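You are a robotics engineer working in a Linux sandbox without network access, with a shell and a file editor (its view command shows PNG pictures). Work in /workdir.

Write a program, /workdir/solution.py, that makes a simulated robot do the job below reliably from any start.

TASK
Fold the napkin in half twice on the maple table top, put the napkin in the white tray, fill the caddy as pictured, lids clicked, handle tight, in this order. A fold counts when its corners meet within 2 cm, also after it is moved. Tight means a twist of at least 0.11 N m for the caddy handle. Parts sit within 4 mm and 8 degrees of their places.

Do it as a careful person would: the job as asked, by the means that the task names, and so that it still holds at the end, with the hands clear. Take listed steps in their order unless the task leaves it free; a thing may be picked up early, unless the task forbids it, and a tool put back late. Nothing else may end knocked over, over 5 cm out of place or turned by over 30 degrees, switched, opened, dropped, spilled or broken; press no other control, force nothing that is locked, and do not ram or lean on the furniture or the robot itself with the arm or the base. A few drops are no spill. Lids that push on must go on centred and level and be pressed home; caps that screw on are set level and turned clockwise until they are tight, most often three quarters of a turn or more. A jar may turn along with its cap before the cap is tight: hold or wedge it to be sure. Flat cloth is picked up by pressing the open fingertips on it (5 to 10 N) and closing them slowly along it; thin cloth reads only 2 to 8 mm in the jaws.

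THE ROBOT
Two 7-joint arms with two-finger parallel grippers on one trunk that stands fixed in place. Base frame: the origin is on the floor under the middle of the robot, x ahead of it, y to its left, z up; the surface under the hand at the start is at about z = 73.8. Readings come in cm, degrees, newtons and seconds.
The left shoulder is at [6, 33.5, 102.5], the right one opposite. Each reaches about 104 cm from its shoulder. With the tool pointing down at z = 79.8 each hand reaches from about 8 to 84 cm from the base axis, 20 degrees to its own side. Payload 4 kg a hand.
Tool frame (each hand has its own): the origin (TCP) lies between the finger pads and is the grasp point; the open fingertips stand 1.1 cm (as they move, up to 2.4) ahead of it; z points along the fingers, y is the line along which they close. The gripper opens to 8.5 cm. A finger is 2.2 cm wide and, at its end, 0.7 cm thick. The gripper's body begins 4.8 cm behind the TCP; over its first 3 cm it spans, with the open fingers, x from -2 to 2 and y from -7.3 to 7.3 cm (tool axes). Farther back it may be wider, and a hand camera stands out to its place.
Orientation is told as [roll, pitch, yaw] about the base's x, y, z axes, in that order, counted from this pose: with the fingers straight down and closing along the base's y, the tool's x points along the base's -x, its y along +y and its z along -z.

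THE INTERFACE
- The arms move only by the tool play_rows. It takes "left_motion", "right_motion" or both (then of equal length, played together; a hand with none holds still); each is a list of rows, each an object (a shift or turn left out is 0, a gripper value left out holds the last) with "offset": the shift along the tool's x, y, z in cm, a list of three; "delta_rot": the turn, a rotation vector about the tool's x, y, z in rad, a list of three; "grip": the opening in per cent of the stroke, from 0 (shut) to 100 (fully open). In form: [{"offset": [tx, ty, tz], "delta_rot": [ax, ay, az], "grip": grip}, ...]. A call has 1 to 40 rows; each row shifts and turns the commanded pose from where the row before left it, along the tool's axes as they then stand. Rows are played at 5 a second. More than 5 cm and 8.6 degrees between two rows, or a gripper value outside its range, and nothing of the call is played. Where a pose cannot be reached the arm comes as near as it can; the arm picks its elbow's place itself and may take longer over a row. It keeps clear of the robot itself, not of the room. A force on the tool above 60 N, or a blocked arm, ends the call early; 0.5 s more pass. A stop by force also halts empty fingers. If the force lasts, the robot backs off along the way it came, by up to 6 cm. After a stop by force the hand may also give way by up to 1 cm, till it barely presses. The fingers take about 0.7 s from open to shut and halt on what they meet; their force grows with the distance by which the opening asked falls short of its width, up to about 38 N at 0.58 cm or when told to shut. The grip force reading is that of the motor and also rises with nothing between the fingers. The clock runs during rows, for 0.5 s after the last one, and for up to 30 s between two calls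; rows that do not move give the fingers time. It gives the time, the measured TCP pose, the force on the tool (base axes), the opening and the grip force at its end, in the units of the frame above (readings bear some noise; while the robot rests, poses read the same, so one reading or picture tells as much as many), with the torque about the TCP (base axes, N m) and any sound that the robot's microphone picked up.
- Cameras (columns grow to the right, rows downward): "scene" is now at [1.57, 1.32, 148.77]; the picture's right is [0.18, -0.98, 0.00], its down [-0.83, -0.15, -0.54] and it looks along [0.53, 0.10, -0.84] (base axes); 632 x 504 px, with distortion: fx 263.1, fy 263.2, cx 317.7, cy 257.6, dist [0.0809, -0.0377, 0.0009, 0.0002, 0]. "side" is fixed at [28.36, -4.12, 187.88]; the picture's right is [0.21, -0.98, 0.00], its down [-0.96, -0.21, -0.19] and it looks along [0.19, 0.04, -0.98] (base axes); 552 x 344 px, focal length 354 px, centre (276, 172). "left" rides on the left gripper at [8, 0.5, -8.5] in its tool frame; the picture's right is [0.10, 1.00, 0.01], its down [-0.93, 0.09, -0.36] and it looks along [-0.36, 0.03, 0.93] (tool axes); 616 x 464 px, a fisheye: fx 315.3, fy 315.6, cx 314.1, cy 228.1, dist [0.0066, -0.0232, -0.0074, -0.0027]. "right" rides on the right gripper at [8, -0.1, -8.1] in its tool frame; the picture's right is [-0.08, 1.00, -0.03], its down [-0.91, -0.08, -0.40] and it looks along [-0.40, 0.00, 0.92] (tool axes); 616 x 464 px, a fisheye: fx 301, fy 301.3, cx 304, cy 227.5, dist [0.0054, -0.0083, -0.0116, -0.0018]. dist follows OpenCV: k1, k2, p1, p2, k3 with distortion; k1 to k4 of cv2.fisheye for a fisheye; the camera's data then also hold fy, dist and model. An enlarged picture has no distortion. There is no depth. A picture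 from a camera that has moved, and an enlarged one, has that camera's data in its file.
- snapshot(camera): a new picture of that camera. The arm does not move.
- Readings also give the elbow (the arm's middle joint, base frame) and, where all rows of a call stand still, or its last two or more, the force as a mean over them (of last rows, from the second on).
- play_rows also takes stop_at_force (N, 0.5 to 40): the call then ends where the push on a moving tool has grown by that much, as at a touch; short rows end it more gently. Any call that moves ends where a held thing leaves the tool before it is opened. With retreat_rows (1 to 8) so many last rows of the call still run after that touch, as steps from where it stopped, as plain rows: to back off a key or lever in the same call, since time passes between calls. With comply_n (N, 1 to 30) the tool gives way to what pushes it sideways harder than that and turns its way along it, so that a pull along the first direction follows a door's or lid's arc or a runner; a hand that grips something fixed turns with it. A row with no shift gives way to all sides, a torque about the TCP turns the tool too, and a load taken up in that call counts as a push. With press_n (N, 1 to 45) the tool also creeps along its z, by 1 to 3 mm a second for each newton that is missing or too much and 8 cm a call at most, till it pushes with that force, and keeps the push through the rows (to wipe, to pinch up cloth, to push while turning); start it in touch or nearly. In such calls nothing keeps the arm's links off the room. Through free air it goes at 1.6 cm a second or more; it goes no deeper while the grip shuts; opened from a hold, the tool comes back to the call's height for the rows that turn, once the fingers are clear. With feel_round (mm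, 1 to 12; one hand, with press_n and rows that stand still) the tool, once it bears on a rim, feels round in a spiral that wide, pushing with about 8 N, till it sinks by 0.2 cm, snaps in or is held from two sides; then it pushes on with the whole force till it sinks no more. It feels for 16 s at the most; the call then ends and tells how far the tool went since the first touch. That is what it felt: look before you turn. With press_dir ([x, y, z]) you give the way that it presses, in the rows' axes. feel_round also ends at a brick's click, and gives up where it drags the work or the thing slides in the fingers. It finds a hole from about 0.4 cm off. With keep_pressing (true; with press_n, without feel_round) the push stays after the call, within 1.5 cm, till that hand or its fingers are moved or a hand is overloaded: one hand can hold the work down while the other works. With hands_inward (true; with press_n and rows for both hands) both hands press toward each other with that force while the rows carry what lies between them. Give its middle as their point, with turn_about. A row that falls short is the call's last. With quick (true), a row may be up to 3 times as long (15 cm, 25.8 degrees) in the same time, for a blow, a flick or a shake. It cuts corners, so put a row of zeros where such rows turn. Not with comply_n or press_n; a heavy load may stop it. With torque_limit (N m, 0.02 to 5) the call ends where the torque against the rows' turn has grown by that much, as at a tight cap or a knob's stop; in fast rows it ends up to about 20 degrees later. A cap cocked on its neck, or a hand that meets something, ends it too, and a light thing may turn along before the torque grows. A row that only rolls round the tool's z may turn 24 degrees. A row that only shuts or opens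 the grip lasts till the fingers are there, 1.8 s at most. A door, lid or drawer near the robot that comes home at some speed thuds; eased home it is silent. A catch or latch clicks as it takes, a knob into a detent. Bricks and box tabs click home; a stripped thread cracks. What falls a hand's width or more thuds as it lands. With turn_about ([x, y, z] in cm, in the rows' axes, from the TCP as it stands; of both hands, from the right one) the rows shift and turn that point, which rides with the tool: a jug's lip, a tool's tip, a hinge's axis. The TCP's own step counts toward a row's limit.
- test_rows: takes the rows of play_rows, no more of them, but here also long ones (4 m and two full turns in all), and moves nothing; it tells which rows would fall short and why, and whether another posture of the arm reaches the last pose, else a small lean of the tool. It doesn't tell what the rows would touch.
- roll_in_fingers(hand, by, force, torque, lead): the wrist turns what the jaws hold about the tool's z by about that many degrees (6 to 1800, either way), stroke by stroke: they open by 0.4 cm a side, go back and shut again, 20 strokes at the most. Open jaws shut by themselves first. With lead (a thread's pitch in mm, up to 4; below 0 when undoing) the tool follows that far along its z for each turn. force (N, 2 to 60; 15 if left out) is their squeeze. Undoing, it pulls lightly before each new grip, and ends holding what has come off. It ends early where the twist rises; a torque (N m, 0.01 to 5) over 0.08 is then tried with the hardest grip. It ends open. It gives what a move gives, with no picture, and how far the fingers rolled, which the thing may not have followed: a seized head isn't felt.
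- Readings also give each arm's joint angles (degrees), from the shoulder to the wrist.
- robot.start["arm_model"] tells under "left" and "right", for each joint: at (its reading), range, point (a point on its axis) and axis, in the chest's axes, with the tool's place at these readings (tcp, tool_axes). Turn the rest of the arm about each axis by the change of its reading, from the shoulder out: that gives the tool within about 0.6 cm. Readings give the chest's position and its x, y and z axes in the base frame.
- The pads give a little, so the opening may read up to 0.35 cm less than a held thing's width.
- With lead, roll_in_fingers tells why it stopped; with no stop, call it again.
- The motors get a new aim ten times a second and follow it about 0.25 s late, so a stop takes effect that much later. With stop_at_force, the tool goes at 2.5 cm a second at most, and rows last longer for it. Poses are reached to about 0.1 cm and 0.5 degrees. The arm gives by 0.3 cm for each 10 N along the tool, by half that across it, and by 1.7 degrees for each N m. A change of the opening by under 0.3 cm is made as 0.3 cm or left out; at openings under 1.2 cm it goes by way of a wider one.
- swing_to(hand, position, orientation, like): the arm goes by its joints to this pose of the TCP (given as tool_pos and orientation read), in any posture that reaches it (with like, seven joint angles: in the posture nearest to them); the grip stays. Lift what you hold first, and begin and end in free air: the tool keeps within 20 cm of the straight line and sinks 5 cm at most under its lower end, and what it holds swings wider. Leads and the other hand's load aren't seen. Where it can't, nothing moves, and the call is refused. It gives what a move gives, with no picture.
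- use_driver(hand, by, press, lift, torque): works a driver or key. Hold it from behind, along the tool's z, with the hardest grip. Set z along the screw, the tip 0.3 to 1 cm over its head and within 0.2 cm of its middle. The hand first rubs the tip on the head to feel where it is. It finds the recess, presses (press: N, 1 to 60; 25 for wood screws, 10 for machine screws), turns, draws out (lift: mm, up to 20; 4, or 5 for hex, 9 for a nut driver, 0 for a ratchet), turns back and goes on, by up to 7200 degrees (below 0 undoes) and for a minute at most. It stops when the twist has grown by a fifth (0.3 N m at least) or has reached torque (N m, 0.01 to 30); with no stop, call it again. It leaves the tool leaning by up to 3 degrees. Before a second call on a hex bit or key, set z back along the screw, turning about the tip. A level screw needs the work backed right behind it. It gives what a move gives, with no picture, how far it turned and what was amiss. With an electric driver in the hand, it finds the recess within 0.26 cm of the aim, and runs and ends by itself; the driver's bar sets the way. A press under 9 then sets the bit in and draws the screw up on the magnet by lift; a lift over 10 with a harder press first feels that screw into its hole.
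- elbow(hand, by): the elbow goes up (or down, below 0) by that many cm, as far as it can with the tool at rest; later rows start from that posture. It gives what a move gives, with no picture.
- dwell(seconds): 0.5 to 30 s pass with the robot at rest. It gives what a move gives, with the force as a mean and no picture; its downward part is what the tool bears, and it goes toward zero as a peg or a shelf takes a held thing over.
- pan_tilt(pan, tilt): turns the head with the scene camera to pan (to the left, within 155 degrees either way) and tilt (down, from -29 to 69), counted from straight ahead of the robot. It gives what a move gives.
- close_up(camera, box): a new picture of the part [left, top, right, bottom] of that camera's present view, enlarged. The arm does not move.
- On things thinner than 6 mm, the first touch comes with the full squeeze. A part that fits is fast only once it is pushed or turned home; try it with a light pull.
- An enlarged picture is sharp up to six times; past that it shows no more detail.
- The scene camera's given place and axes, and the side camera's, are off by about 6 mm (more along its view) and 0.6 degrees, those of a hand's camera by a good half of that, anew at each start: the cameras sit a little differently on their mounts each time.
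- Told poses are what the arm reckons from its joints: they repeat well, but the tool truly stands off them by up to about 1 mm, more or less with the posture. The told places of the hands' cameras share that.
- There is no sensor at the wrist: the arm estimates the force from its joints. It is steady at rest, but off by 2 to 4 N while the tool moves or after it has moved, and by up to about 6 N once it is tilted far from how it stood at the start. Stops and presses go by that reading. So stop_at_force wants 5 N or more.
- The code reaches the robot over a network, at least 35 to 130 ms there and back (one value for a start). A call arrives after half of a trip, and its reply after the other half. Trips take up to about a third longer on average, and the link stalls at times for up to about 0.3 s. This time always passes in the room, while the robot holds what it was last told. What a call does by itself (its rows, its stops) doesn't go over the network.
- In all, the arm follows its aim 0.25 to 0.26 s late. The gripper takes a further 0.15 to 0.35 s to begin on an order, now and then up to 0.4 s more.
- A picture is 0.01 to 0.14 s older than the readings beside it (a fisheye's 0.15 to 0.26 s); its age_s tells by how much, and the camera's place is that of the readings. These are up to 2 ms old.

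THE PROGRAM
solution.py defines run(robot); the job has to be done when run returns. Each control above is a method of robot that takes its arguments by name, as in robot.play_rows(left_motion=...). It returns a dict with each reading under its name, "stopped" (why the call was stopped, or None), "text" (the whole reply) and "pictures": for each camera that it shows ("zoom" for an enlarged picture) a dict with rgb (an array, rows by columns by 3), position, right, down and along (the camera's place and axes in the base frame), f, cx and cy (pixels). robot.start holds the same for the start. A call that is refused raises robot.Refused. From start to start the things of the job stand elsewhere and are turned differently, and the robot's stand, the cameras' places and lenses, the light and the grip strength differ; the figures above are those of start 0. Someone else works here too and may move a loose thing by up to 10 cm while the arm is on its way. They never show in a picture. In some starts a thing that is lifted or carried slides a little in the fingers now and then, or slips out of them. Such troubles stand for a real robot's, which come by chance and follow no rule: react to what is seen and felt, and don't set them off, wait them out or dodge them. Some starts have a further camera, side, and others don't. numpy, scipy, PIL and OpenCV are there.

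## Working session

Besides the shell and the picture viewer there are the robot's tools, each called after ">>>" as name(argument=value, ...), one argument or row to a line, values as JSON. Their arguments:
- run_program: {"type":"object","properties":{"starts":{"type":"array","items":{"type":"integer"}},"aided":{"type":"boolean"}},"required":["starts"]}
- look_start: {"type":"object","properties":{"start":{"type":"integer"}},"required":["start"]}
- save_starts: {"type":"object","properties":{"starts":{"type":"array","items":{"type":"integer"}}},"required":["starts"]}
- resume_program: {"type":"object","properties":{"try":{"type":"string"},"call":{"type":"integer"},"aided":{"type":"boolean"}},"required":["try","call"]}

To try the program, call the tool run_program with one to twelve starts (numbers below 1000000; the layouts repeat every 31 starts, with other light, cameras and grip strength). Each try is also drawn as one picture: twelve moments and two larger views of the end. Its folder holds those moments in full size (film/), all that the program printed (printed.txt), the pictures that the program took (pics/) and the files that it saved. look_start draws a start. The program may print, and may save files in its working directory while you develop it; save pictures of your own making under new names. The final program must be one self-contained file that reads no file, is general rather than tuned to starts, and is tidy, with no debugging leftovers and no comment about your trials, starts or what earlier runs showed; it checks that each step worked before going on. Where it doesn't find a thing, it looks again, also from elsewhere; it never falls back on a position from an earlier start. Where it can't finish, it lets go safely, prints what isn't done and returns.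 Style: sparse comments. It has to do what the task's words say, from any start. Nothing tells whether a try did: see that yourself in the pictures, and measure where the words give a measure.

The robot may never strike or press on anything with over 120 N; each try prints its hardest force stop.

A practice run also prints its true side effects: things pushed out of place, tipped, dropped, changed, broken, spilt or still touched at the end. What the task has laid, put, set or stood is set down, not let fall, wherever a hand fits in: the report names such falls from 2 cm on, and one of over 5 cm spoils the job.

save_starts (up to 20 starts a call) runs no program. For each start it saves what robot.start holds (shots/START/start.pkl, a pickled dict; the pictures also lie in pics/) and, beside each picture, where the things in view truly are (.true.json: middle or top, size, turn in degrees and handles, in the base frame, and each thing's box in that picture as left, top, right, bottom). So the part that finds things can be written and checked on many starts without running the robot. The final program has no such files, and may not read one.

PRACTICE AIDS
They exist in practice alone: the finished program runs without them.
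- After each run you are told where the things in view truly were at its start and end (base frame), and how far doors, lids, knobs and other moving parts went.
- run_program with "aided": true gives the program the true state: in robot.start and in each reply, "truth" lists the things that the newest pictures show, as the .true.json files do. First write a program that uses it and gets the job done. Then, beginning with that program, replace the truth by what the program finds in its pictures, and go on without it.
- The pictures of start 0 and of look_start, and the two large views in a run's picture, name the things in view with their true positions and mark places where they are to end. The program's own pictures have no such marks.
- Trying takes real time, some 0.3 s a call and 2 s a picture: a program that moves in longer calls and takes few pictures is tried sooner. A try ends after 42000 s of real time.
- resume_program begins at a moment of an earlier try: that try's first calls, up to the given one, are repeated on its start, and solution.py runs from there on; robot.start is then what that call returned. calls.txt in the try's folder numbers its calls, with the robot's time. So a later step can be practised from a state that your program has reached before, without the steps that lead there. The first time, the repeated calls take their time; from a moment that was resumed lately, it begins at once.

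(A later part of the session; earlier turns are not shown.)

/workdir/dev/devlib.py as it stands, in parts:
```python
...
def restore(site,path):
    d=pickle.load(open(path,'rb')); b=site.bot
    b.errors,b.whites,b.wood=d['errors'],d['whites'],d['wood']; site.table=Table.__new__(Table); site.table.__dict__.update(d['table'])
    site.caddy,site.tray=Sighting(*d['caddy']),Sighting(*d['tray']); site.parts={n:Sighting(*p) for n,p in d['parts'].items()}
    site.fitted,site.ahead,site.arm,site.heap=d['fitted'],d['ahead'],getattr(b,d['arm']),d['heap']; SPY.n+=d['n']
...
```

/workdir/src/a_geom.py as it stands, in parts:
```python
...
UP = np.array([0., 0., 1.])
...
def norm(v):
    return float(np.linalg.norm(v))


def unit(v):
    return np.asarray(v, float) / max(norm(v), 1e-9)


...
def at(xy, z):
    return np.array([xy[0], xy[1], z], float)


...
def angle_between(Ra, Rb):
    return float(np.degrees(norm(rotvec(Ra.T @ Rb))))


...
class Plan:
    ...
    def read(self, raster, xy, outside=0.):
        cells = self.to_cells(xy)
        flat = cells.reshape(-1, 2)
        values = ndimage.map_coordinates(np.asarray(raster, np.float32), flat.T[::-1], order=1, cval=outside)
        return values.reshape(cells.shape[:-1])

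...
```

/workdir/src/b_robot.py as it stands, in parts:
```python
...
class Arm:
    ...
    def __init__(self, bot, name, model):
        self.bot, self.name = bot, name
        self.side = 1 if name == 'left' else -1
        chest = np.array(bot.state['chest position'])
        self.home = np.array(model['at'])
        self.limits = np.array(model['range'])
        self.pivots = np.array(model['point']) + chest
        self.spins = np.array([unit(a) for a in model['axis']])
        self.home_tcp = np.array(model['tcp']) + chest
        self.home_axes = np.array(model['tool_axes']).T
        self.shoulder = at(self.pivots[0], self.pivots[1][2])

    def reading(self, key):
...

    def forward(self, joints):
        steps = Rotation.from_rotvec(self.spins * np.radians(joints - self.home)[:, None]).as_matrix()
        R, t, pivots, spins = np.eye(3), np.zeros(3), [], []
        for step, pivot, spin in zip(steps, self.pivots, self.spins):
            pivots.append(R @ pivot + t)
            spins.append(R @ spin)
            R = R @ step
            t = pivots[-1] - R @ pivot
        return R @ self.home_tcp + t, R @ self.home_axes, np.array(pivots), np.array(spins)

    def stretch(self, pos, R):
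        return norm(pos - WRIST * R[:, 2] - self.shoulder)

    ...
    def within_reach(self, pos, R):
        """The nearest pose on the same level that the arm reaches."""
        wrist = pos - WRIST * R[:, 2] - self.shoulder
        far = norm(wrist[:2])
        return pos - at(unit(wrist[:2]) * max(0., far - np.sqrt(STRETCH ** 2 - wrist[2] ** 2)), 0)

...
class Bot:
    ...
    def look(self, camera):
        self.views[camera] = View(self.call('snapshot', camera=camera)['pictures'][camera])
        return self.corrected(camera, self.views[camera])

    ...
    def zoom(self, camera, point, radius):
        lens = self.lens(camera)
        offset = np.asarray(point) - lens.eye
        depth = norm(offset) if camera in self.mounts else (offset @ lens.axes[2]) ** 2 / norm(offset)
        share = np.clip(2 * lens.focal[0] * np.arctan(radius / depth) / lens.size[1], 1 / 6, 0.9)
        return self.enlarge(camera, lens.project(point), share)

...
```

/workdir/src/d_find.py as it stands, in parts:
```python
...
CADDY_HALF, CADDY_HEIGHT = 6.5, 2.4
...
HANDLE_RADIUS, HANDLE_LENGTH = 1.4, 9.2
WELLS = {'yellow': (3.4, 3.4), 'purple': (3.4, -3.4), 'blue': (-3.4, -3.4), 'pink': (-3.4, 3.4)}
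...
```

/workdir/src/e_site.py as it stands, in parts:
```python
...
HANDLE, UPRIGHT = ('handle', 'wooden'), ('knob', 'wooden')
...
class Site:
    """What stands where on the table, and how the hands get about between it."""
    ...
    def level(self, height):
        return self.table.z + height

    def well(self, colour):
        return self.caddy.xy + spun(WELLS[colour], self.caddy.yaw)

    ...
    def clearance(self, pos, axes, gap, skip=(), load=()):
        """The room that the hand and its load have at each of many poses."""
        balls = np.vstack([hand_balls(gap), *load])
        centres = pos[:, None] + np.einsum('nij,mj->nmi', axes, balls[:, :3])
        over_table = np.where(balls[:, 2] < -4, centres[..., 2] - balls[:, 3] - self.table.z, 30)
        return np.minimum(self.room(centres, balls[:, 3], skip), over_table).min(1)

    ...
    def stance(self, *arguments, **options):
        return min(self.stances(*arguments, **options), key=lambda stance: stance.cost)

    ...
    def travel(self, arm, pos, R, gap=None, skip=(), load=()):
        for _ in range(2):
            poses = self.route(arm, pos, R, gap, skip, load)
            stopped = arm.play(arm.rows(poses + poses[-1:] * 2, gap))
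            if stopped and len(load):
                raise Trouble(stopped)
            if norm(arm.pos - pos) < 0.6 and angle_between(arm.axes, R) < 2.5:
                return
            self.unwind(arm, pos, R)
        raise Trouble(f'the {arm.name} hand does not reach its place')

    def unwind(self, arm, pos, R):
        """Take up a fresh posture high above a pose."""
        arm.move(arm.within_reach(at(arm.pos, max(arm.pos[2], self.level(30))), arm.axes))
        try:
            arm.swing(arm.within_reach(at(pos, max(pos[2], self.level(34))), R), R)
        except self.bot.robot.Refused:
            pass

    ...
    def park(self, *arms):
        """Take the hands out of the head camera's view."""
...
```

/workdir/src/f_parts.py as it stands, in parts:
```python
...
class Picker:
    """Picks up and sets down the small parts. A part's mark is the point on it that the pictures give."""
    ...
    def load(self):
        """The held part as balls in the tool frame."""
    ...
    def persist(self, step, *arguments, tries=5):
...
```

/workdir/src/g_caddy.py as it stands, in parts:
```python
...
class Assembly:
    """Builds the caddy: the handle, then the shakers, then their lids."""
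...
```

```bash
cd /workdir && cat src/f_parts.py src/g_caddy.py
```

```text
ALL_ROUND = range(0, 360, 10)
TILTS = range(-40, 41, 5)

Grasp = collections.namedtuple('Grasp', 'width gap tips back mark')
GRASPS = {'shaker': Grasp(3.6, 5.2, 3., 1.3, SHAKER_HEIGHT), 'lid': Grasp(3.9, 5.2, 0.2, 0.6, LID_HEIGHT),
          'handle': Grasp(1.4, 3.2, 0.3, 1.05, HANDLE_RADIUS), 'knob': Grasp(2.75, 4.6, 6.3, 1.6, HANDLE_LENGTH)}


def title(name):
    return f'{name[1]} {name[0]}'


class Picker:
    """Picks up and sets down the small parts. A part's mark is the point on it that the pictures give."""

    def __init__(self, site):
        self.site, self.bot, self.arm = site, site.bot, site.arm
        self.name = self.offset = self.grip_axes = self.grip_yaw = None

    def grips(self, name, part, foot=0., tilts=TILTS, skip=()):
        """For each tilt, the best way to hold a part from above."""
        grasp = GRASPS[name[0]]
        if name == HANDLE:
            yaws, leans = tilted(part.yaw + np.repeat([0, -20, 20, 180, 160, 200], 3), tilts)
            leans += (way(yaws + 90) * np.resize([0, -14, 14], len(yaws))).T
        else:
            yaws, leans = tilted(ALL_ROUND, tilts)
        rise = np.abs(tool(yaws, leans)[:, 2]) @ [1.1, grasp.gap / 2, grasp.back]
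        points = at(part.xy, self.site.level(foot + grasp.tips)) + np.outer(rise, UP)
        stances = self.site.stances(self.arm, points, tip_reach(grasp.width) - grasp.back, yaws, leans, grasp.gap,
                                    (name, *skip))
        askew = np.abs(wrap(yaws - part.yaw, 180)) * (name == HANDLE)
        stances = [stance._replace(cost=stance.cost + more) for stance, more in zip(stances, askew)]
        each = len(stances) // len(tilts)
        return [min(stances[i:i + each], key=lambda stance: stance.cost) for i in range(0, len(stances), each)]

    def sight(self, view, name, xy, radius, top=None):
        top = self.site.level(GRASPS[name[0]].mark) if top is None else top
        if name == UPRIGHT:
            return find_upright_handle(view, xy, radius, top)
        if name == HANDLE:
            return find_handle(view, xy, radius, top, within(xy, radius))
        seen = FINDERS[name[0]](view, xy, radius + 4, top, within(xy, radius))
        return next((part for part in seen if hue_gap(part.shade, name[1]) < 40), None)

    def hover(self, stance, gap=None, height=7.):
        """Go above a pose and take a picture."""
        pos = self.arm.within_reach(stance.pos + height * UP, stance.axes)
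        self.site.travel(self.arm, pos, stance.axes, gap, *(([self.name], self.load()) if self.name else ()))
        return self.bot.look(self.arm.name)

    def take(self, name, choose):
        """Look at a part from close by and grip it in the way that choose gives for it."""
        site, arm, grasp = self.site, self.arm, GRASPS[name[0]]
        for _ in range(4):
            if name not in site.parts:
                self.search(name)
            view = self.hover(choose(site.parts[name]), grasp.gap)
            known = site.parts.pop(name)
            seen = self.sight(view, name, known.xy, 2.5)
            if seen:
                break
        else:
            raise Trouble(f'the {title(name)} is not where it was seen')
        if name == HANDLE and abs(wrap(seen.yaw - known.yaw)) > 90:
            seen = seen._replace(yaw=seen.yaw + 180)
        site.parts[name] = seen
        _, pos, R = choose(seen)
        if angle_between(R, arm.axes) > 12:
            self.hover(Stance(0, pos, R))
        arm.move(pos + 4.5 * UP, R)
        if arm.move(pos, R, speed=0.5, settle=1, stop_at_force=8) and arm.pos[2] > pos[2] + 0.3:
            arm.shift(6 * UP)
            raise Trouble(f'the fingers met something on their way to the {title(name)}')
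        arm.grip(0)
        if abs(arm.gap - grasp.width + 0.1) > 0.4:
            self.let_go(grasp.gap)
            raise Trouble(f'the fingers missed the {title(name)}')
        if name[0] in FINDERS:
            seen = self.sight(self.bot.look(arm.name), name, seen.xy, 1.) or seen
        self.offset = arm.axes.T @ (at(seen.xy, site.level(grasp.mark)) - arm.pos) * [1, 0, 1]
        self.name, self.grip_axes = name, arm.axes
        self.grip_yaw = seen.yaw + wrap(heading(arm.axes[:, 1]) + 90 - seen.yaw, 180)
        del site.parts[name]

    def load(self):
        """The held part as balls in the tool frame."""
        kind = self.name[0]
        if kind == 'handle':
            spots = [at(s * way(self.grip_yaw), 0) for s in (-3.4, 3.4)]
        else:
            spots = [-UP * (HEIGHTS[kind] - 1.2), -UP * 0.2]
        return [(*(self.offset + self.grip_axes.T @ spot), RADII[kind] + 0.2) for spot in spots]

    def placings(self, mark, spins=ALL_ROUND, skip=(), tip=np.eye(3)):
        """Ways to bring the held part's mark to a point, turned about the upright by each spin."""
        poses = [yaw_and_lean(turn(UP, spin) @ tip @ self.grip_axes) for spin in spins]
        yaws, leans = map(np.array, zip(*poses))
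        return self.site.stances(self.arm, mark - tool(yaws, leans) @ self.offset, 0, yaws, leans,
                                 GRASPS[self.name[0]].width + 1, (self.name, *skip))

    def check_hold(self):
        if abs(self.arm.gap - GRASPS[self.name[0]].width + 0.1) > 0.6:
            raise Trouble(f'the {title(self.name)} slipped out of the fingers')

    def has_slid(self, view):
        self.check_hold()
        mark = self.arm.pos + self.arm.axes @ self.offset
        seen = self.sight(view, self.name, mark[:2], 1.5, mark[2])
        log('slid', self.name, seen and (seen.xy - mark[:2], round(seen.score, 2)))  # DEV
        return not seen or norm(seen.xy - mark[:2]) > 0.12

    def lower(self, stance, above=1.5, force=6):
        """Come down on a pose until the part bears; gives how high above the pose that was."""
        self.arm.move(stance.pos + above * UP, stance.axes, speed=2.5, settle=1)
        self.check_hold()
        self.arm.move(stance.pos - 0.5 * UP, stance.axes, speed=0.3, stop_at_force=force)
        return self.arm.pos[2] - stance.pos[2]

    def let_go(self, gap=None, rise=6.):
        arm = self.arm
        arm.grip(gap or GRASPS[self.name[0]].width + 1.1)
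        arm.move(arm.within_reach(arm.pos + rise * UP, arm.axes), speed=2.5)
        self.name = None

    def set_down(self, xy, spins=ALL_ROUND):
        name, site = self.name, self.site
        stances = self.placings(at(xy, site.level(GRASPS[name[0]].mark)), spins)
        best = np.argmin([stance.cost + 0.02 * abs(wrap(spin)) for stance, spin in zip(stances, spins)])
        site.travel(self.arm, stances[best].pos + 2 * UP, stances[best].axes, None, [name], self.load())
        self.lower(stances[best])
        site.parts[name] = Sighting(np.array(xy), self.grip_yaw + spins[best], 1., 0j)
        self.let_go()

    def chooser(self, name, xy, foot=0., skip=()):
        """Chooses the grip whose tilt suits both the part's place and its goal."""
        def choose(part):
            pairs = zip(self.grips(name, part), self.grips(name, part._replace(xy=xy), foot, skip=skip))
            return min(pairs, key=lambda pair: pair[0].cost + (name != HANDLE) * pair[1].cost)[0]
        return choose

    def move(self, name, xy, yaw=None):
        self.take(name, self.chooser(name, xy))
        self.set_down(xy, ALL_ROUND if yaw is None else [yaw - self.grip_yaw])

    def free_spot(self, name, wanted):
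        """The place with the most room among those that wanted rates well."""
        site = self.site
        spots = np.array([site.table.spot(depth, side) for depth in range(4, 42) for side in range(4, 60)])
        best = None
        for yaw in site.table.yaw + np.arange(0, 180 if name == HANDLE else 1, 30):
            room = np.min([np.minimum(site.room(np.c_[spots + (x, y), np.full(len(spots), site.table.z)], radius, [name]),
                                      site.table.local(spots + (x, y)).min(1) * 2 - 5)
                           for x, y, radius, _ in part_posts(name[0], np.zeros(2), yaw)], axis=0)
            far = np.linalg.norm(spots - self.arm.shoulder[:2], axis=1)
            liking = np.min([wanted(spots + (x, y)) for x, y, _, _ in part_posts(name[0], np.zeros(2), yaw)], axis=0)
            worth = (np.minimum(room, 3.5) + 8 * np.minimum(room, 1) + liking
                     - 0.1 * np.maximum(0, 33 - far) - 0.6 * np.maximum(0, far - 68))
            if best is None or worth.max() > best[0]:
                best = worth.max(), spots[worth.argmax()], yaw
        return best[1:]

    def search(self, name):
        """Look for a part with the head's camera, then with the hand's from several places."""
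        site = self.site
        site.survey()
        for depth, side in ((26, 14), (10, 18), (30, 38), (12, 44)):
            if name in site.parts:
                return
            point = at(site.table.spot(depth, side), site.level(24))
            view = self.hover(site.stance(self.arm, point, 0, *tilted(ALL_ROUND, TILTS), STROKE), STROKE, 0)
            site.add_sightings(view, point[:2], 24)
        if name not in site.parts:
            raise Trouble(f'the {title(name)} is not to be found')

    def recover(self):
        """After a mishap: set down what is still held and take stock again."""
        if self.name and self.arm.gap > 0.8:
            here = self.arm.pos[:2]
            xy, yaw = self.free_spot(self.name, lambda spots: -0.1 * np.linalg.norm(spots - here, axis=1))
            self.set_down(xy, [yaw - self.grip_yaw, yaw - self.grip_yaw + 180] if self.name == HANDLE else ALL_ROUND)
        else:
            self.name = None
            self.site.survey()

    def persist(self, step, *arguments, tries=5):
        for attempt in range(tries):
            try:
                if attempt:
                    self.recover()
                return step(*arguments)
            except Trouble as trouble:
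                print(f'{trouble}; {"giving up" if attempt == tries - 1 else "trying again"}')
                last = trouble
        raise last


WELL_FLOOR, STUD_REST, LID_SEAT = 0.8, 3., 6.2
THREAD_PITCH, FREE_TURNS = 0.1, 5.2


class Assembly:
    """Builds the caddy: the handle, then the shakers, then their lids."""

    def __init__(self, picker):
        self.picker, self.site, self.bot, self.arm = picker, picker.site, picker.bot, picker.arm

    def relocate_caddy(self, view):
        site = self.site
        top = site.level(CADDY_HEIGHT)
        caddy = (find_caddy(view, site.caddy.xy, 12, top, within(site.caddy.xy, 2))
                 or find_caddy(view, site.caddy.xy, 22, top, site.table.in_view))
        if not caddy:
            raise Trouble('the caddy is not in view')
        moved = norm(caddy.xy - site.caddy.xy) + abs(wrap(caddy.yaw - site.caddy.yaw)) / 12
        site.caddy = caddy
        return moved

    def bring(self, goal, skip):
        """Carry the held part over its goal in the caddy, look at both and give the pose that seats it."""
        picker = self.picker
        for _ in range(3):
            stances = picker.placings(goal(), skip=skip)
            best = int(np.argmin([stance.cost for stance in stances]))
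            aside = stances[best]._replace(pos=stances[best].pos - 3 * at(unit(stances[best].axes[:2, 0]), 0))
            view = picker.hover(aside, height=7.5)
            if picker.has_slid(view):
                raise Trouble(f'the {title(picker.name)} slid in the fingers')
            if self.relocate_caddy(view) < 1.5:
                return view, lambda mark: picker.placings(mark, [ALL_ROUND[best]], skip)[0]
        raise Trouble('the caddy keeps moving')

    def feel_in(self, stance):
        self.arm.play([{}] * 5, press_n=8, feel_round=3, press_dir=(self.arm.axes.T @ -UP).tolist())
        self.arm.move(at(self.arm.pos, stance.pos[2] - 0.4), speed=0.3, stop_at_force=6)
        return self.arm.pos[2] - stance.pos[2]

    def side_grip(self, part):
        """The grip from the knob's side with which the lying handle can be stood on its foot."""
        return self.site.stances(self.arm, at(part.xy, self.site.level(HANDLE_RADIUS + 0.3)), 1.4,
                                 *tilted([part.yaw + 180], [-50]), GRASPS['handle'].gap, [HANDLE])[0]

    def stage(self):
        """A clear place and direction for the lying handle in which the side grip is easy."""
        site = self.site
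        options = []
        for depth, side in itertools.product(range(8, 34, 4), range(22, 60, 4)):
            xy = site.table.spot(depth, side)
            room = float(site.room(at(xy, site.table.z), 0., [HANDLE]))
            for turned in (-75, -50, -25, 0, 25, 50, 75) if room > 6 else ():
                part = Sighting(xy, self.arm.bearing(xy) + turned, 1., 0j)
                far = max(0, norm(xy - self.arm.shoulder[:2]) - 58)
                options.append((self.side_grip(part).cost - 2 * min(room, 11) - min(depth, 12) + far, part))
        if not options:
            raise Trouble('there is no room to stand the handle up')
        return min(options, key=lambda option: option[0])[1]

    def foot_is_ahead(self, part):
        """Look at the end face that should be the foot: it has the screw hole."""
        site = self.site
        point = at(part.xy + 7 * way(part.yaw), site.level(8.5))
        stance = site.stance(self.arm, point, 0, *tilted([part.yaw + 180], range(-20, 21, 5)), 6.)
        view = self.picker.hover(stance, 6., 0)
        seen = self.picker.sight(view, HANDLE, part.xy, 2.5)
        if not seen:
            raise Trouble('the handle is not where it was laid')
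        return has_hole(view, at(seen.xy + HANDLE_LENGTH / 2 * way(part.yaw), site.level(HANDLE_RADIUS)))

    def stand_handle(self):
        site, picker, arm = self.site, self.picker, self.arm
        stage = self.stage()
        for _ in range(3):
            picker.move(HANDLE, stage.xy, stage.yaw)
            if self.foot_is_ahead(stage):
                break
            site.parts[HANDLE] = stage._replace(yaw=stage.yaw + 180)
        else:
            raise Trouble('the screw hole of the handle is not to be seen')
        picker.take(HANDLE, self.side_grip)
        upward = turn(at(way(picker.grip_yaw + 90), 0), 90)
        stances = picker.placings(at(stage.xy, site.level(HANDLE_LENGTH / 2)), tip=upward)
        stance = stances[np.argmin([s.cost + 0.05 * abs(wrap(spin)) for s, spin in zip(stances, ALL_ROUND)])]
        arm.shift(4.5 * UP, speed=2)
        if arm.move(stance.pos + 2 * UP, stance.axes):
            raise Trouble('the handle slipped while it was turned up')
        picker.lower(stance, force=5)
        arm.grip(4.)
        picker.name = None
        arm.move(arm.within_reach(arm.pos - 5 * arm.axes[:, 2] + 2 * UP, arm.axes), speed=1.5)
        site.parts[UPRIGHT], site.stood_at = stage, stage.xy

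    def mount_handle(self):
        site, picker = self.site, self.picker
        if UPRIGHT not in site.parts:
            self.stand_handle()
        picker.take(UPRIGHT, lambda part: picker.grips(UPRIGHT, part, tilts=[0])[0])

        def goal():
            return at(site.caddy.xy, site.level(STUD_REST + HANDLE_LENGTH))

        stance = self.bring(goal, ['caddy'])[1](goal())
        if picker.lower(stance, 2.2) > 0.25 and self.feel_in(stance) > 0.25:
            raise Trouble('the handle did not go on the stud')
        picker.name = None
        site.fitted[HANDLE] = CADDY_HEIGHT + HANDLE_LENGTH

    def roll(self, angle, step=23., sink=0., **options):
        count = int(np.ceil(abs(angle) / step)) or 1
        row = {'delta_rot': [0, 0, np.radians(angle) / count], 'offset': [0, 0, sink / count]}
        return self.arm.play([row] * count, **options)

    def regrip_knob(self, wrist=165.):
        """Open, roll the wrist back, and shut again round the knob where the picture shows the caddy."""
        arm, site = self.arm, self.site
        arm.grip(4.4)
        self.roll(arm.joints[6] - wrist)
        self.relocate_caddy(self.bot.look(arm.name))
        arm.move(at(site.caddy.xy, site.level(11.2)), tool(yaw_and_lean(arm.axes)[0]))
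        arm.grip(0)
        if arm.gap < 2.2:
            self.picker.let_go(4.6)
            del site.fitted[HANDLE]
            raise Trouble('the handle is off the stud')

    def twist(self):
        return self.arm.reading('ft_torque')[2]

    def tighten(self):
        """Turn under a light press, which keeps the caddy from turning along; true once the twist is there."""
        twists = [0.]
        while self.arm.joints[6] > -130:
            self.roll(24, 8, press_n=6)
            twists.append(self.twist())
            if twists[-1] > 0.15 and twists[-1] + twists[-2] > 0.4:
                trials = []
                for _ in range(6):
                    self.roll(3, 1.5, press_n=6)
                    trials.append(self.twist())
                log('twists', twists, trials)  # DEV
                if np.mean(trials) > 0.22:
                    return True
        return False

    def screw_handle(self, home):
        site, arm = self.site, self.arm
        if HANDLE not in site.fitted:
            self.mount_handle()
            home[:] = [site.caddy]
            left = 360 * FREE_TURNS
            while left > 20:
                before = site.caddy.yaw
                self.regrip_knob()
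                if abs(wrap(site.caddy.yaw - before)) > 15:
                    break
                angle = min(left, arm.joints[6] + 160)
                arm.play([{'offset': [0, 0, 0.1]}])
                self.roll(angle, sink=THREAD_PITCH * angle / 360)
                left -= angle
        else:
            self.picker.hover(self.picker.grips(UPRIGHT, site.caddy, CADDY_HEIGHT, [0], [HANDLE])[0], 4.6)
        for _ in range(8):
            self.regrip_knob()
            if self.tighten():
                return self.set_caddy_back(home[0])
        self.picker.let_go(4.6)
        raise Trouble('the handle does not get tight')

    def set_caddy_back(self, home):
        """Where the caddy has turned along, lift it by its handle and set it down as it stood."""
        arm, site = self.arm, self.site
        self.regrip_knob(-60.)
        if abs(wrap(site.caddy.yaw - home.yaw)) > 10 or norm(site.caddy.xy - home.xy) > 2:
            pos, R = at(home.xy, arm.pos[2]), turn(UP, home.yaw - site.caddy.yaw) @ arm.axes
            arm.shift(0.5 * UP, speed=0.3)
            arm.move(pos + 0.5 * UP, R, speed=0.6)
            arm.move(pos - 0.3 * UP, R, speed=0.2, stop_at_force=6)
            site.caddy = home
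        self.picker.let_go(4.6)

    def seat_shaker(self, colour):
        site, picker, name = self.site, self.picker, ('shaker', colour)
        picker.take(name, picker.chooser(name, site.well(colour), WELL_FLOOR))

        def goal():
            return at(site.well(colour), site.level(WELL_FLOOR + SHAKER_HEIGHT))

        stance = self.bring(goal, [])[1](goal())
        self.arm.move(at(stance.pos, self.arm.pos[2]), stance.axes)
        if picker.lower(stance, 3.) > 0.4 and self.feel_in(stance) > 0.4:
            raise Trouble(f'the {title(name)} did not go into its well')
        picker.check_hold()
        site.fitted[name] = WELL_FLOOR + SHAKER_HEIGHT
        picker.let_go()

    def set_lid(self, colour):
        site, picker, name, shaker = self.site, self.picker, ('lid', colour), ('shaker', colour)
        picker.take(name, picker.chooser(name, site.well(colour), LID_SEAT, [shaker]))
        top = site.level(LID_SEAT + LID_HEIGHT)
        view, seat = self.bring(lambda: at(site.well(colour), top), [shaker])
        seen = picker.sight(view, shaker, site.well(colour), 0.6, site.level(site.fitted[shaker]))
        log('shaker off well', seen and seen.xy - site.well(colour))  # DEV
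        stance = seat(at(seen.xy if seen else site.well(colour), top))
        self.arm.move(at(stance.pos, self.arm.pos[2]), stance.axes)
        if picker.lower(stance, 2.2, 8) > 0.3 and self.feel_in(stance) > 0.3:
            raise Trouble(f'the {title(name)} does not sit on its shaker')
        picker.check_hold()
        site.fitted[name] = LID_SEAT + LID_HEIGHT
        picker.let_go(rise=2.6)

    def press_lid(self, colour):
        """Press on the lid with the shut fingertips, harder each time, until it clicks."""
        site, arm = self.site, self.arm
        arm.grip(0)
        R = arm.axes
        pos = at(site.well(colour), site.level(LID_SEAT + LID_HEIGHT)) - tip_reach(0) * R[:, 2]
        pos += R[:, 0] * np.clip(15 * R[2, 0], -1, 1)
        arm.move(pos + 0.4 * UP, R, speed=1.)
        heard = self.bot.clicks
        for force in (22, 34, 45):
            arm.play([{}] * 4, press_n=force, press_dir=(R.T @ -UP).tolist())
            log('press', force, arm.force, arm.gap, arm.pos - pos, self.bot.clicks)  # DEV
            if self.bot.clicks > heard:
                break
        arm.move(pos + 6 * UP, R, speed=2.)
        return self.bot.clicks > heard

    def close_shaker(self, colour):
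        heard = self.bot.clicks
        self.set_lid(colour)
        if self.bot.clicks == heard and not self.press_lid(colour):
            raise Trouble(f'the {colour} lid did not click')

    def build(self):
        self.picker.persist(self.screw_handle, [self.site.caddy], tries=7)
        for step in (self.seat_shaker, self.close_shaker):
            for colour in sorted(WELLS, key=lambda colour: -norm(self.site.well(colour) - self.arm.shoulder[:2])):
                self.picker.persist(step, colour)
```

```bash
cd /workdir && cat dev/devlib.py dev/t1.py dev/mk.sh dev/brief.sh dev/calls.py dev/pv.py dev/off.py dev/cloth0.py dev/e14.py
```

```text
# ---- dev helpers ----
import time, pickle, os, re
_LOG = open('log.txt', 'w', buffering=1)
np.set_printoptions(precision=2, suppress=True, linewidth=200)
def log(*a): _LOG.write(' '.join(map(str,a))+'\n')
def print(*a): log('PRINT',*a)
class Spy:
    def __init__(s, robot):
        s._r = robot; s.Refused = robot.Refused; s.n = 0; s.t0 = time.time(); s.truth = {}
        s.resumed = None
        s.start = robot.start
        if 'arm_model' not in robot.start or robot.start.get('time_s', 1) > 0:
            k = int(re.search(r'start(\d+)', os.getcwd()).group(1))
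            s.start = pickle.load(open(f'/workdir/dev/starts/{k}.pkl', 'rb')); s.resumed = robot.start
        else:
            k = int(re.search(r'start(\d+)', os.getcwd()).group(1))
            pickle.dump(dict(robot.start), open(f'/workdir/dev/starts/{k}.pkl', 'wb'))
        s.k = k
        for t in (s.start.get('truth') or []) + (robot.start.get('truth') or []): s.truth[t['name']] = t
    def __getattr__(s, name):
        def f(**kw):
            t = time.time(); s.n += 1
            try: o = getattr(s._r, name)(**kw)
            except s.Refused as e:
                log(f'  #{s.n} {name} REFUSED {e}'); raise
            for th in o.get('truth') or []: s.truth[th['name']] = th
            hs = [h for h in ('left', 'right') if h + '_motion' in kw or kw.get('hand') == h]
            ex = ' '.join(f"{h[0].upper()} {o[h+'_tool_pos']} {o[h+'_orientation']} F{o[h+'_force']} g{o[h+'_finger_gap']} j{[round(x) for x in o[h+'_joint angles']]}" for h in hs if h + '_tool_pos' in o)
            opt = {k: v for k, v in kw.items() if 'motion' not in k and k not in ('hand', 'position', 'orientation', 'like')}
            log(f"  #{s.n} {name} {opt or ''} r{time.time()-t:.1f} t{o.get('time_s','')} {ex} {(o.get('stopped') or '')[:150]}")
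            return o
        return f
def dev_bot(robot):
    global SPY
    SPY = Spy(robot); bot = Bot(SPY)
    if SPY.resumed is not None:
        bot.state.update(SPY.resumed)
        if 'left_tool_pos' not in SPY.resumed: bot.wait(0.5)
        bot.look('scene')
    return bot
def nap(tag=''):
    n = SPY.truth.get('napkin')
    if n: log('NAP', tag, n['own_corners'], 'open', n['lies_open'], 'top', n['top_z'], {k: v for k, v in n.items() if k not in ('own_corners', 'lies_open', 'top_z', 'box', 'name', 'corners')})
    return n and np.array(n['own_corners'])

def checkpoint(site,tag):
    """state for resume_program"""
    b=site.bot; plain=lambda s:s and tuple(s)
    d=dict(errors=b.errors,whites=b.whites,wood=b.wood,table=dict(site.table.__dict__),caddy=plain(site.caddy),tray=plain(site.tray),parts={n:tuple(p) for n,p in site.parts.items()},
           fitted=site.fitted,ahead=site.ahead,arm=site.arm.name,heap=site.heap,n=SPY.n)
    pickle.dump(d,open(f'state_{tag}.pkl','wb')); log('CHECKPOINT',tag,'call',SPY.n)
def restore(site,path):
    d=pickle.load(open(path,'rb')); b=site.bot
    b.errors,b.whites,b.wood=d['errors'],d['whites'],d['wood']; site.table=Table.__new__(Table); site.table.__dict__.update(d['table'])
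    site.caddy,site.tray=Sighting(*d['caddy']),Sighting(*d['tray']); site.parts={n:Sighting(*p) for n,p in d['parts'].items()}
    site.fitted,site.ahead,site.arm,site.heap=d['fitted'],d['ahead'],getattr(b,d['arm']),d['heap']; SPY.n+=d['n']
def check(site):
    T=SPY.truth
    nm=lambda n:'caddy handle' if n[1]=='wooden' else n[1]+(' sprinkle shaker' if n[0]=='shaker' else ' shaker lid')
    if T: log('CHECK z %.2f'%(site.table.z-T['maple table top']['top'][2]),len(site.parts),np.array([norm(p.xy-T[nm(n)]['centre'][:2]) for n,p in site.parts.items() if nm(n) in T]))
def guarded(f):
    def run(robot):
        try: f(dev_bot(robot))
        except Exception:
            import traceback; log(traceback.format_exc())
    return run
@guarded
def run(bot):
    site=Site(bot)
    site.explore(); site.feel_table(); site.calibrate(); check(site)
    n=SPY.truth['napkin']; site.heap=[(*p[:2],5,4) for p in n['own_corners']]+[(*n['centre'][:2],8,6)]
    checkpoint(site,'cal')
    Assembly(Picker(site)).build()
    site.park(); bot.zoom('scene',at(site.caddy.xy,site.level(5)),12)
#!/bin/bash
# mk.sh exp.py : library + dev helpers + experiment -> solution.py
cd /workdir; cat src/*.py dev/devlib.py "$@" > solution.py; python3 -m py_compile solution.py
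#!/bin/bash
# brief.sh [width]: non-call lines of the newest batch of runs
cd /workdir; n=$(ls runs | tail -1 | cut -c1-3)
for d in runs/${n}_*; do echo "== $d $(grep -c '^  #' $d/log.txt) calls"; grep -v '^  #\|^    \s*[~^]' $d/log.txt | cut -c1-${1:-200}; done
import sys,re
d,a,b=sys.argv[1],int(sys.argv[2]),int(sys.argv[3])
on=False
for l in open(f'/workdir/runs/{d}/log.txt'):
    m=re.match(r'  #(\d+) ',l)
    if m: on=a<=int(m.group(1))<=b
    if on:
        l=re.sub(r' r[\d.]+ ',' ',l.strip()).replace('play_rows','').replace('stop_at_force','saf').replace(', ',',').replace("'",'')
        if len(sys.argv)<5: l=re.sub(r' j\[[^]]*\]','',l)
        l=re.sub(r'stopped in row \d+ \((.)\w+ hand\): (.{22}).*',r'STOP \1 \2',l)
        print(re.sub(' +',' ',l)[:230])
# pv.py cols width run:idx,idx run:idx ... -> pics/m.png  (idx = file-name prefix)
import sys,glob,cv2,numpy as np
cols,w=int(sys.argv[1]),int(sys.argv[2]); ims=[]
for a in sys.argv[3:]:
    d,ix=a.split(':')
    for i in ix.split(','):
        for f in sorted(glob.glob(f'/workdir/runs/{d}/pics/{i}*.png')):
            im=cv2.imread(f); im=cv2.resize(im,(w,int(w*im.shape[0]/im.shape[1])),interpolation=cv2.INTER_AREA)
            cv2.putText(im,f.split('/')[-3][9:]+' '+f.split('/')[-1][:-4],(3,12),0,0.45,(0,255,0)); ims.append(im)
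h=max(i.shape[0] for i in ims); ims=[np.pad(i,((0,h-i.shape[0]),(0,0),(0,0))) for i in ims]
while len(ims)%cols: ims.append(ims[0]*0)
cv2.imwrite('/workdir/pics/m.png',np.vstack([np.hstack(ims[i:i+cols]) for i in range(0,len(ims),cols)]))
# offline helpers
import sys,json,glob,os,pickle,cv2,numpy as np
sys.path.insert(0,'/workdir/dev')
from truth import truth
np.set_printoptions(precision=2,suppress=True,linewidth=200)
for f in sorted(glob.glob('/workdir/src/*.py')): exec(open(f).read())
def load(p):
    p=p[:-4] if p.endswith('.png') else p
    d=json.load(open(p+'.json')); d['rgb']=cv2.imread(p+'.png')[:,:,::-1]; return View(d)
def save(im,name='m'): cv2.imwrite(f'/workdir/pics/{name}.png',np.ascontiguousarray(im[:,:,::-1]) if im.ndim==3 else im)
def tile(ims,cols):
    ims=list(ims)
    while len(ims)%cols: ims.append(ims[0]*0)
    return np.vstack([np.hstack(ims[i:i+cols]) for i in range(0,len(ims),cols)])
def show(view,xy,half,z,outlines=(),n=300):
    P=Plan(xy,half,2*half/(n-1)); im=view.sample(P.points(z)).copy()
    for o in outlines:
        for p in o.points:
            c=np.round(P.to_cells([p.real,p.imag])).astype(int)
            if 0<=c[0]<P.n and 0<=c[1]<P.n: im[c[1],c[0]]=(0,255,0)
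    return np.ascontiguousarray(im.transpose(1,0,2)[::-1,::-1])
ok=lambda view,xy,z: np.ones(xy.shape[:-1],bool)
def pinch_axes(arm, p, pleat, away=None):
    best=None
    for yaw in (pleat, pleat+180):
        for tilt in range(-50,51,5):
            R=tool(yaw, way(yaw)*tilt); pos=np.array(p)-R[:,2]*2.35
            c=abs(tilt)+10*max(0,arm.stretch(pos,R)-69)+3*max(0,abs(arm.roll_of(pos,R))-125)+0.02*abs(arm.roll_of(pos,R))
            if best is None or c<best[0]: best=(c,R)
    return best[1]
def pinch_pos(xy,R,tz): return at(xy, tz+1.1*abs(R[2,0])) - R[:,2]*2.35
def pinch(arm, xy, R, tz, gap=3.5, f=6):
    p = pinch_pos(xy,R,tz)
    arm.move(p+[0,0,9], R, gap=gap)
    arm.move(p+[0,0,0.4], R)
    g=100*gap/STROKE
    arm.play([{}]*1+[{'grip':0}], press_n=f)
def hold(arm, tip, yaw, out=(0,0)):
    """pose with fingertips at tip; leaning as needed for reach"""
    tip=np.array(tip,float); d=unit((tip-arm.shoulder)[:2])
    for t in range(0,70,3):
        R=tool(yaw, np.array(out)+d*t); pos=tip-R[:,2]*2.35
        if arm.stretch(pos,R)<69: break
    return pos,R
def yaw_of(arm): return yaw_and_lean(arm.axes)[0]
def glide(bot, tracks, speed=3, gap=None, **opt):
    """tracks: {arm:[(pos,R),...]} same number of waypoints"""
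    poses={a:[] for a in tracks}
    for i in range(len(next(iter(tracks.values())))):
        st={a:(poses[a][-1] if poses[a] else None) for a in tracks}
        n=max(len(a.path(*tracks[a][i],start=st[a],speed=speed)) for a in tracks)
        for a in tracks: poses[a]+=a.path(*tracks[a][i],start=st[a],rows=n)
    return bot.play({a:a.rows(p,gap) for a,p in poses.items()},**opt)
def topview(view, c, z, name, half=25, cell=0.08):
    P=Plan(c,half,cell); im=view.sample(P.points(z))[:,:,::-1].copy()
    im=np.ascontiguousarray(im.transpose(1,0,2)[::-1,::-1])
    for v in range(-100,120,5):
        i=int(P.n-1-(v-P.origin[0])/cell); j=int(P.n-1-(v-P.origin[1])/cell)
        if 0<i<P.n: cv2.putText(im,str(v),(2,i+4),0,0.45,(0,255,0)); im[i,25::12]=(0,255,0)
        if 0<j<P.n: cv2.putText(im,str(v),(j-8,P.n-4),0,0.45,(0,255,0)); im[:-20:12,j]=(0,255,0)
    cv2.imwrite(f'pics/{name}.png',im)
def pinch(arm, xy, R, tz, gap=3.5, f=7, step=0.4):
    p = pinch_pos(xy,R,tz)
    if norm(arm.pos-p)>7 or angle_between(arm.axes,R)>20: arm.move(p+[0,0,8], R, gap=gap)
    arm.move(p+[0,0,0.4], R, gap=gap)
    gs=list(np.arange(gap-step,0.5,-step))+[0]
    arm.play([{}]+[{'grip':100*g/STROKE,'offset':[0.01*(-1)**i,0,0]} for i,g in enumerate(gs)]+[{'grip':0}], press_n=f)
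    return arm.gap
def spread(c): return round(max(norm(a-b) for a in c for b in c),2)
def pinch2(bot, spots, tz, gap=7, f=9, step=0.8):
    """spots {arm:(xy,R)}"""
    ps={a:(at(xy,tz+1.1*abs(R[2,0]))-R[:,2]*tip_reach(gap),R) for a,(xy,R) in spots.items()}
    if any(norm(a.pos-p)>7 or angle_between(a.axes,R)>20 for a,(p,R) in ps.items()):
        bot.move_both({a:(p+[0,0,8],R) for a,(p,R) in ps.items()},gap=gap)
    bot.move_both({a:(p+[0,0,0.5],R) for a,(p,R) in ps.items()},gap=gap)
    for a in spots:
        for _ in range(6):
            gs=list(np.arange(a.gap-step,0.5,-step))+[0]
            if not a.play([{}]+[{'grip':100*g/STROKE,'offset':[0.01*(-1)**i,0,0]} for i,g in enumerate(gs)]+[{'grip':0}], press_n=f): break
        a.play([{'grip':0},{},{}],press_n=2)
    return [a.gap for a in spots]
def pinch3(bot, spots, tz, gap=7, f=9, step=0.8):
    ps={a:(at(xy,tz+1.1*abs(R[2,0]))-R[:,2]*tip_reach(gap),R) for a,(xy,R) in spots.items()}
    if any(norm(a.pos-p)>7 or angle_between(a.axes,R)>20 for a,(p,R) in ps.items()):
        bot.move_both({a:(p+[0,0,8],R) for a,(p,R) in ps.items()},gap=gap)
    bot.move_both({a:(p+[0,0,0.5],R) for a,(p,R) in ps.items()},gap=gap)
    for _ in range(6):
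        gs=list(np.arange(max(a.gap for a in spots)-step,0.5,-step))+[0]
        rows=[{}]+[{'grip':100*g/STROKE,'offset':[0.01*(-1)**i,0,0]} for i,g in enumerate(gs)]+[{'grip':0}]
        if not bot.play({a:rows for a in spots}, press_n=f): break
    return [a.gap for a in spots]
def line_axes(arm,p,out,least=0):
    """tool x along +-out; leaning so the wrist is displaced toward out by at least `least`"""
    best=None
    for yaw in (heading(out), heading(out)+180):
        for tilt in range(-50,51,5):
            if least and tilt<least: continue
            R=tool(yaw, -out*tilt); pos=np.array(p)-R[:,2]*2.35
            c=abs(tilt)+10*max(0,arm.stretch(pos,R)-69)+3*max(0,abs(arm.roll_of(pos,R))-135)+0.02*abs(arm.roll_of(pos,R))+(30 if least and R[:2,0]@out<0 else 0)
            if best is None or c<best[0]: best=(c,R)
    return best[1]
def carry(arm,tip,R0,extra=(0,0)):
    y,l=yaw_and_lean(R0); return hold(arm,tip,y,l+np.array(extra))
def lay(bot,base,Rs,d,path,tz,speed=1.5):
    glide(bot,{a:[carry(a,at(base[a]+d*s,tz+z),Rs[a],-d*l) for s,z,l in path] for a in base},speed=speed)
def look(bot,c,r=17):
    bot.zoom('scene',c,r); c=nap(); return c
def run(robot):
    bot = dev_bot(robot); L,Rt=bot.arms
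    t=SPY.truth['maple table top']; tz=t['top'][2]; d=way(wrap(t['yaw']+90,180)); l=perp(d); edge=np.array(t['top'][:2])@d-33.75
    c=c0=nap()
    e=unit(c[1,:2]-c[2,:2]); u=-perp(e)
    m=(c[1,:2]+c[2,:2])/2
    spots={L:m+u*4,Rt:m+u*14}
    Rs={L:line_axes(L,at(spots[L],tz),-u,15),Rt:line_axes(Rt,at(spots[Rt],tz),u,15)}
    pinch3(bot,{a:(spots[a],Rs[a]) for a in spots},tz,gap=8,f=17,step=0.8)
    def rep(tag,z=75,x=45):
        bot.zoom('scene',[x,12,z],17); c=np.array(SPY.truth['napkin']['own_corners'])
        log(tag,spread(c),' '.join(str(((p-L.tip)@np.array([at(e,0),at(-u,0),UP]).T).round(1)) for p in c))
    rep('PINCH',x=51)
    base={a:p+d*(edge-p@d) for a,p in spots.items()}
    for k,path in enumerate([[(0,4,10),(6,2.5,25),(17,1.5,30)],[(0,7,10),(8,6,20),(17,1.5,30)],[(0,2.5,20),(4,1.5,30),(17,1.5,30)]]):
        lay(bot,base,Rs,d,[(12,15,0),(-4,16,0),(-4,path[0][1],0)],tz,2)
        if k==0: rep('HANG',x=35)
        lay(bot,base,Rs,d,path[:2],tz)
        if k==0: rep('MID',x=38)
        lay(bot,base,Rs,d,path[2:],tz); rep(f'LAND {k}')
    bot.play({a:[{'grip':30},{}] for a in spots}); bot.move_both({a:(a.pos+at(d*3,2),None) for a in spots},speed=1); bot.move_both({a:(a.pos+at(d*3+l*a.side*10,12),None) for a in spots})
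    rep('FREE')
```

View /workdir/start0/pics/000_scene.png

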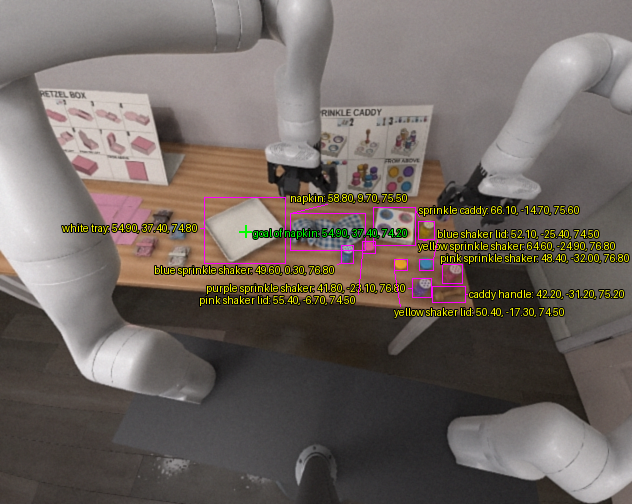

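```bash
cd /workdir && head -40 runs/031_start25/calls.txt && python3 dev/calls.py 031_start25 125 165 && ls runs/031_start25
```

```text
1 6.2 s play_rows
2 7.2 s pan_tilt
3 7.3 s snapshot
4 7.4 s close_up
5 7.4 s close_up
6 7.5 s close_up
7 7.5 s close_up
8 7.6 s close_up
9 7.7 s close_up
10 7.7 s close_up
11 7.8 s close_up
12 20.2 s play_rows
13 21.1 s play_rows
14 24.1 s play_rows
15 25.1 s play_rows
16 29.2 s play_rows
17 29.2 s snapshot
18 32.1 s play_rows
19 32.2 s snapshot
20 34.2 s play_rows
21 34.3 s snapshot
22 37.8 s play_rows
23 37.9 s snapshot
24 51.2 s play_rows
25 51.3 s snapshot
26 52.5 s play_rows
27 55.3 s play_rows
28 56.5 s play_rows
29 62.2 s play_rows
30 63.2 s play_rows
31 65.4 s play_rows
32 66.8 s play_rows
33 67.9 s play_rows
34 69.9 s play_rows
35 70.0 s snapshot
36 73.4 s play_rows
37 73.5 s snapshot
38 74.8 s play_rows
39 77.4 s play_rows
40 78.8 s play_rows
#125 t233.4 R [69.32,-22.11,85.57] [0.0,0.1,-7.7] F[0.4,-1.5,1.5] g4.4
#126 t234.7 R [69.33,-22.2,85.53] [0.0,0.1,-7.7] F[0.0,-3.5,1.5] g2.75
#127 {press_n: 6} t235.9 R [69.34,-22.11,85.43] [0.1,-0.1,-31.1] F[-0.4,-2.1,4.2] g2.75
#128 {press_n: 6} t237.1 R [69.32,-22.16,85.34] [0.2,-0.3,-55.3] F[2.1,1.7,5.6] g2.73
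#129 {press_n: 6} t238.2 R [69.33,-22.19,85.33] [0.1,-0.4,-58.2] F[0.0,0.1,6.1] g2.73
#130 {press_n: 6} t239.2 R [69.33,-22.18,85.32] [0.3,-0.3,-61.4] F[0.4,-0.3,4.8] g2.75
#131 {press_n: 6} t240.1 R [69.34,-22.18,85.31] [0.2,-0.3,-64.5] F[0.0,0.1,5.0] g2.75
#132 {press_n: 6} t241.1 R [69.36,-22.17,85.3] [0.0,-0.3,-67.1] F[-0.2,0.6,5.8] g2.75
#133 {press_n: 6} t242.1 R [69.36,-22.16,85.26] [0.1,-0.4,-70.0] F[-1.1,1.2,5.3] g2.75
#134 {press_n: 6} t243.0 R [69.35,-22.14,85.25] [0.2,-0.1,-73.3] F[-0.1,1.3,5.9] g2.75
twists [0.0,np.float64(0.34),np.float64(0.37)] [np.float64(0.42),np.float64(0.48),np.float64(0.47),np.float64(0.44),np.float64(0.41),np.float64(0.42)]
#135 t244.2 R [69.3,-22.16,85.0] [0.1,0.0,-73.7] F[-0.1,1.7,2.0] g4.4
#136 t246.4 R [69.35,-22.16,85.02] [-0.3,0.1,153.9] F[0.8,0.5,-1.1] g4.4
#137 snapshot {camera: right} t
#138 t247.4 R [69.34,-22.35,85.54] [0.2,0.3,154.1] F[1.7,0.3,-0.1] g4.4
#139 t248.7 R [69.37,-22.35,85.58] [0.3,-0.1,154.2] F[-1.9,0.3,0.3] g2.68
#140 t249.7 R [69.35,-22.34,85.89] [0.4,-0.1,154.2] F[1.2,0.4,-4.2] g2.68
#141 t251.3 R [69.81,-22.6,86.2] [0.2,-0.2,-178.2] F[-2.4,-1.4,-0.9] g2.68
#142 {saf: 6} t252.8 R [69.77,-22.51,85.59] [0.2,0.0,-177.9] F[-1.4,1.1,3.9] g2.68
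#143 t254.5 R [69.77,-22.51,85.59] [0.2,0.0,-178.0] F[-0.7,0.5,1.0] g4.64
#144 t255.7 R [69.68,-22.56,91.34] [0.2,0.1,-178.0] F[-1.1,-0.7,-0.7] g4.64
#145 t257.5 R [56.44,-19.14,86.55] [0.5,0.0,-160.0] F[-1.0,-0.6,0.1] g5.24
#146 snapshot {camera: right} t
#147 t258.4 R [56.55,-19.2,84.03] [0.0,0.1,-160.0] F[-0.2,-0.7,2.3] g5.24
#148 {saf: 8} t260.9 R [56.38,-19.14,79.55] [0.0,0.1,-160.0] F[-0.4,-1.0,0.3] g5.24
#149 t262.8 R [56.37,-19.06,79.61] [-0.2,-0.1,-160.0] F[0.1,-0.1,2.2] g3.56
#150 snapshot {camera: right} t
#151 t266.3 R [70.9,-20.72,88.39] [0.0,0.4,-139.8] F[5.4,4.1,8.0] g3.52
#152 t267.6 R [69.03,-21.35,103.87] [-0.3,-0.1,-140.0] F[-0.2,0.8,1.4] g3.52
#153 swing_to t268.7 R [66.8,-21.79,108.32] [-0.2,-0.1,-140.1] F[-1.1,1.7,0.3] g3.52
#154 t271.3 R [70.77,-20.82,88.29] [-0.1,0.3,-139.9] F[4.0,2.5,5.3] g3.52
#155 snapshot {camera: right} t
slid (shaker,yellow) None
PRINT the yellow shaker slid in the fingers; trying again
#156 t274.6 R [57.3,-21.64,81.32] [0.0,-0.4,-160.1] F[-0.6,1.1,-0.7] g3.52
#157 t275.5 R [57.56,-21.41,81.07] [-0.5,-0.3,-160.1] F[-0.4,0.7,0.0] g3.52
#158 {saf: 6} t277.5 R [57.62,-21.38,79.42] [-0.3,0.2,-160.1] F[-0.6,-0.2,5.2] g3.52
#159 t279.1 R [57.62,-21.37,79.42] [-0.3,0.2,-160.1] F[0.4,-0.2,0.9] g4.73
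#160 t280.2 R [57.52,-21.41,85.2] [-0.3,0.2,-160.0] F[-0.7,0.8,0.7] g4.73
#161 t281.9 R [57.63,-21.36,86.51] [0.2,0.0,-160.0] F[-2.3,1.0,1.1] g5.24
#162 snapshot {camera: right} t
#163 t285.5 R [33.79,-54.48,107.13] [0.2,-0.2,142.3] F[1.5,0.0,2.1] g5.24
#164 snapshot {camera: scene} t
#165 close_up {camera: scene,box: [11,241,182,378]} t
calls.txt
film
film.png
log.txt
pics
printed.txt
solution.py
state_cal.pkl
```

```bash
cd /workdir && python3 - <<'E'
import re
p='src/f_parts.py'; s=open(p).read()
s=s.replace('''        """Go above a pose and take a picture."""
        pos = self.arm.within_reach(stance.pos + height * UP, stance.axes)
        self.site.travel(self.arm, pos, stance.axes, gap, *(([self.name], self.load()) if self.name else ()))
        return self.bot.look(self.arm.name)
''','''        """Go above a pose, higher where something is in the way, and take a picture."""
        site, arm, R = self.site, self.arm, stance.axes
        carried = ([self.name], self.load()) if self.name else ()
        for more in np.arange(0, 8, 1.5):
            pos = arm.within_reach(stance.pos + (height + more) * UP, R)
            if site.clearance(pos[None], R[None], gap or arm.gap, *carried) > 0.8:
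                break
        site.travel(arm, pos, R, gap, *carried)
        return self.bot.look(arm.name)
''')
open(p,'w').write(s)
p='src/e_site.py'; s=open(p).read()
s=s.replace('''            if norm(arm.pos - pos) < 0.6 and angle_between(arm.axes, R) < 2.5:
                return
            self.unwind(arm, pos, R)
''','''            if norm(arm.pos - pos) < 0.8 and angle_between(arm.axes, R) < 2.5:
                return
            blocked = norm(arm.force) > 9
            self.unwind(arm, pos, R)
            if blocked:
                break
''')
open(p,'w').write(s)
p='src/b_robot.py'; s=open(p).read()
a=s.index('    def forward(self'); b=s.index('    def stretch(')
s=s[:a]+s[b:]
s=s.replace('''        chest = np.array(bot.state['chest position'])
        self.home = np.array(model['at'])
        self.limits = np.array(model['range'])
        self.pivots = np.array(model['point']) + chest
        self.spins = np.array([unit(a) for a in model['axis']])
        self.home_tcp = np.array(model['tcp']) + chest
        self.home_axes = np.array(model['tool_axes']).T
        self.shoulder = at(self.pivots[0], self.pivots[1][2])
''','''        pivots = np.array(model['point']) + bot.state['chest position']
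        self.shoulder = at(pivots[0], pivots[1][2])
''')
open(p,'w').write(s)
E
cat > dev/t2.py <<'E'
@guarded
def run(bot):
    site=Site(bot); restore(site,'/workdir/runs/031_start25/state_cal.pkl'); SPY.n=144
    del site.parts[HANDLE]; site.fitted[HANDLE]=CADDY_HEIGHT+HANDLE_LENGTH
    A=Assembly(Picker(site))
    for step in (A.seat_shaker, A.close_shaker):
        for colour in sorted(WELLS, key=lambda colour: -norm(site.well(colour) - A.arm.shoulder[:2])):
            A.picker.persist(step, colour,tries=2)
    site.park(); bot.zoom('scene',at(site.caddy.xy,site.level(5)),12)
E
dev/mk.sh dev/t2.py
```

```text
(no output)
```

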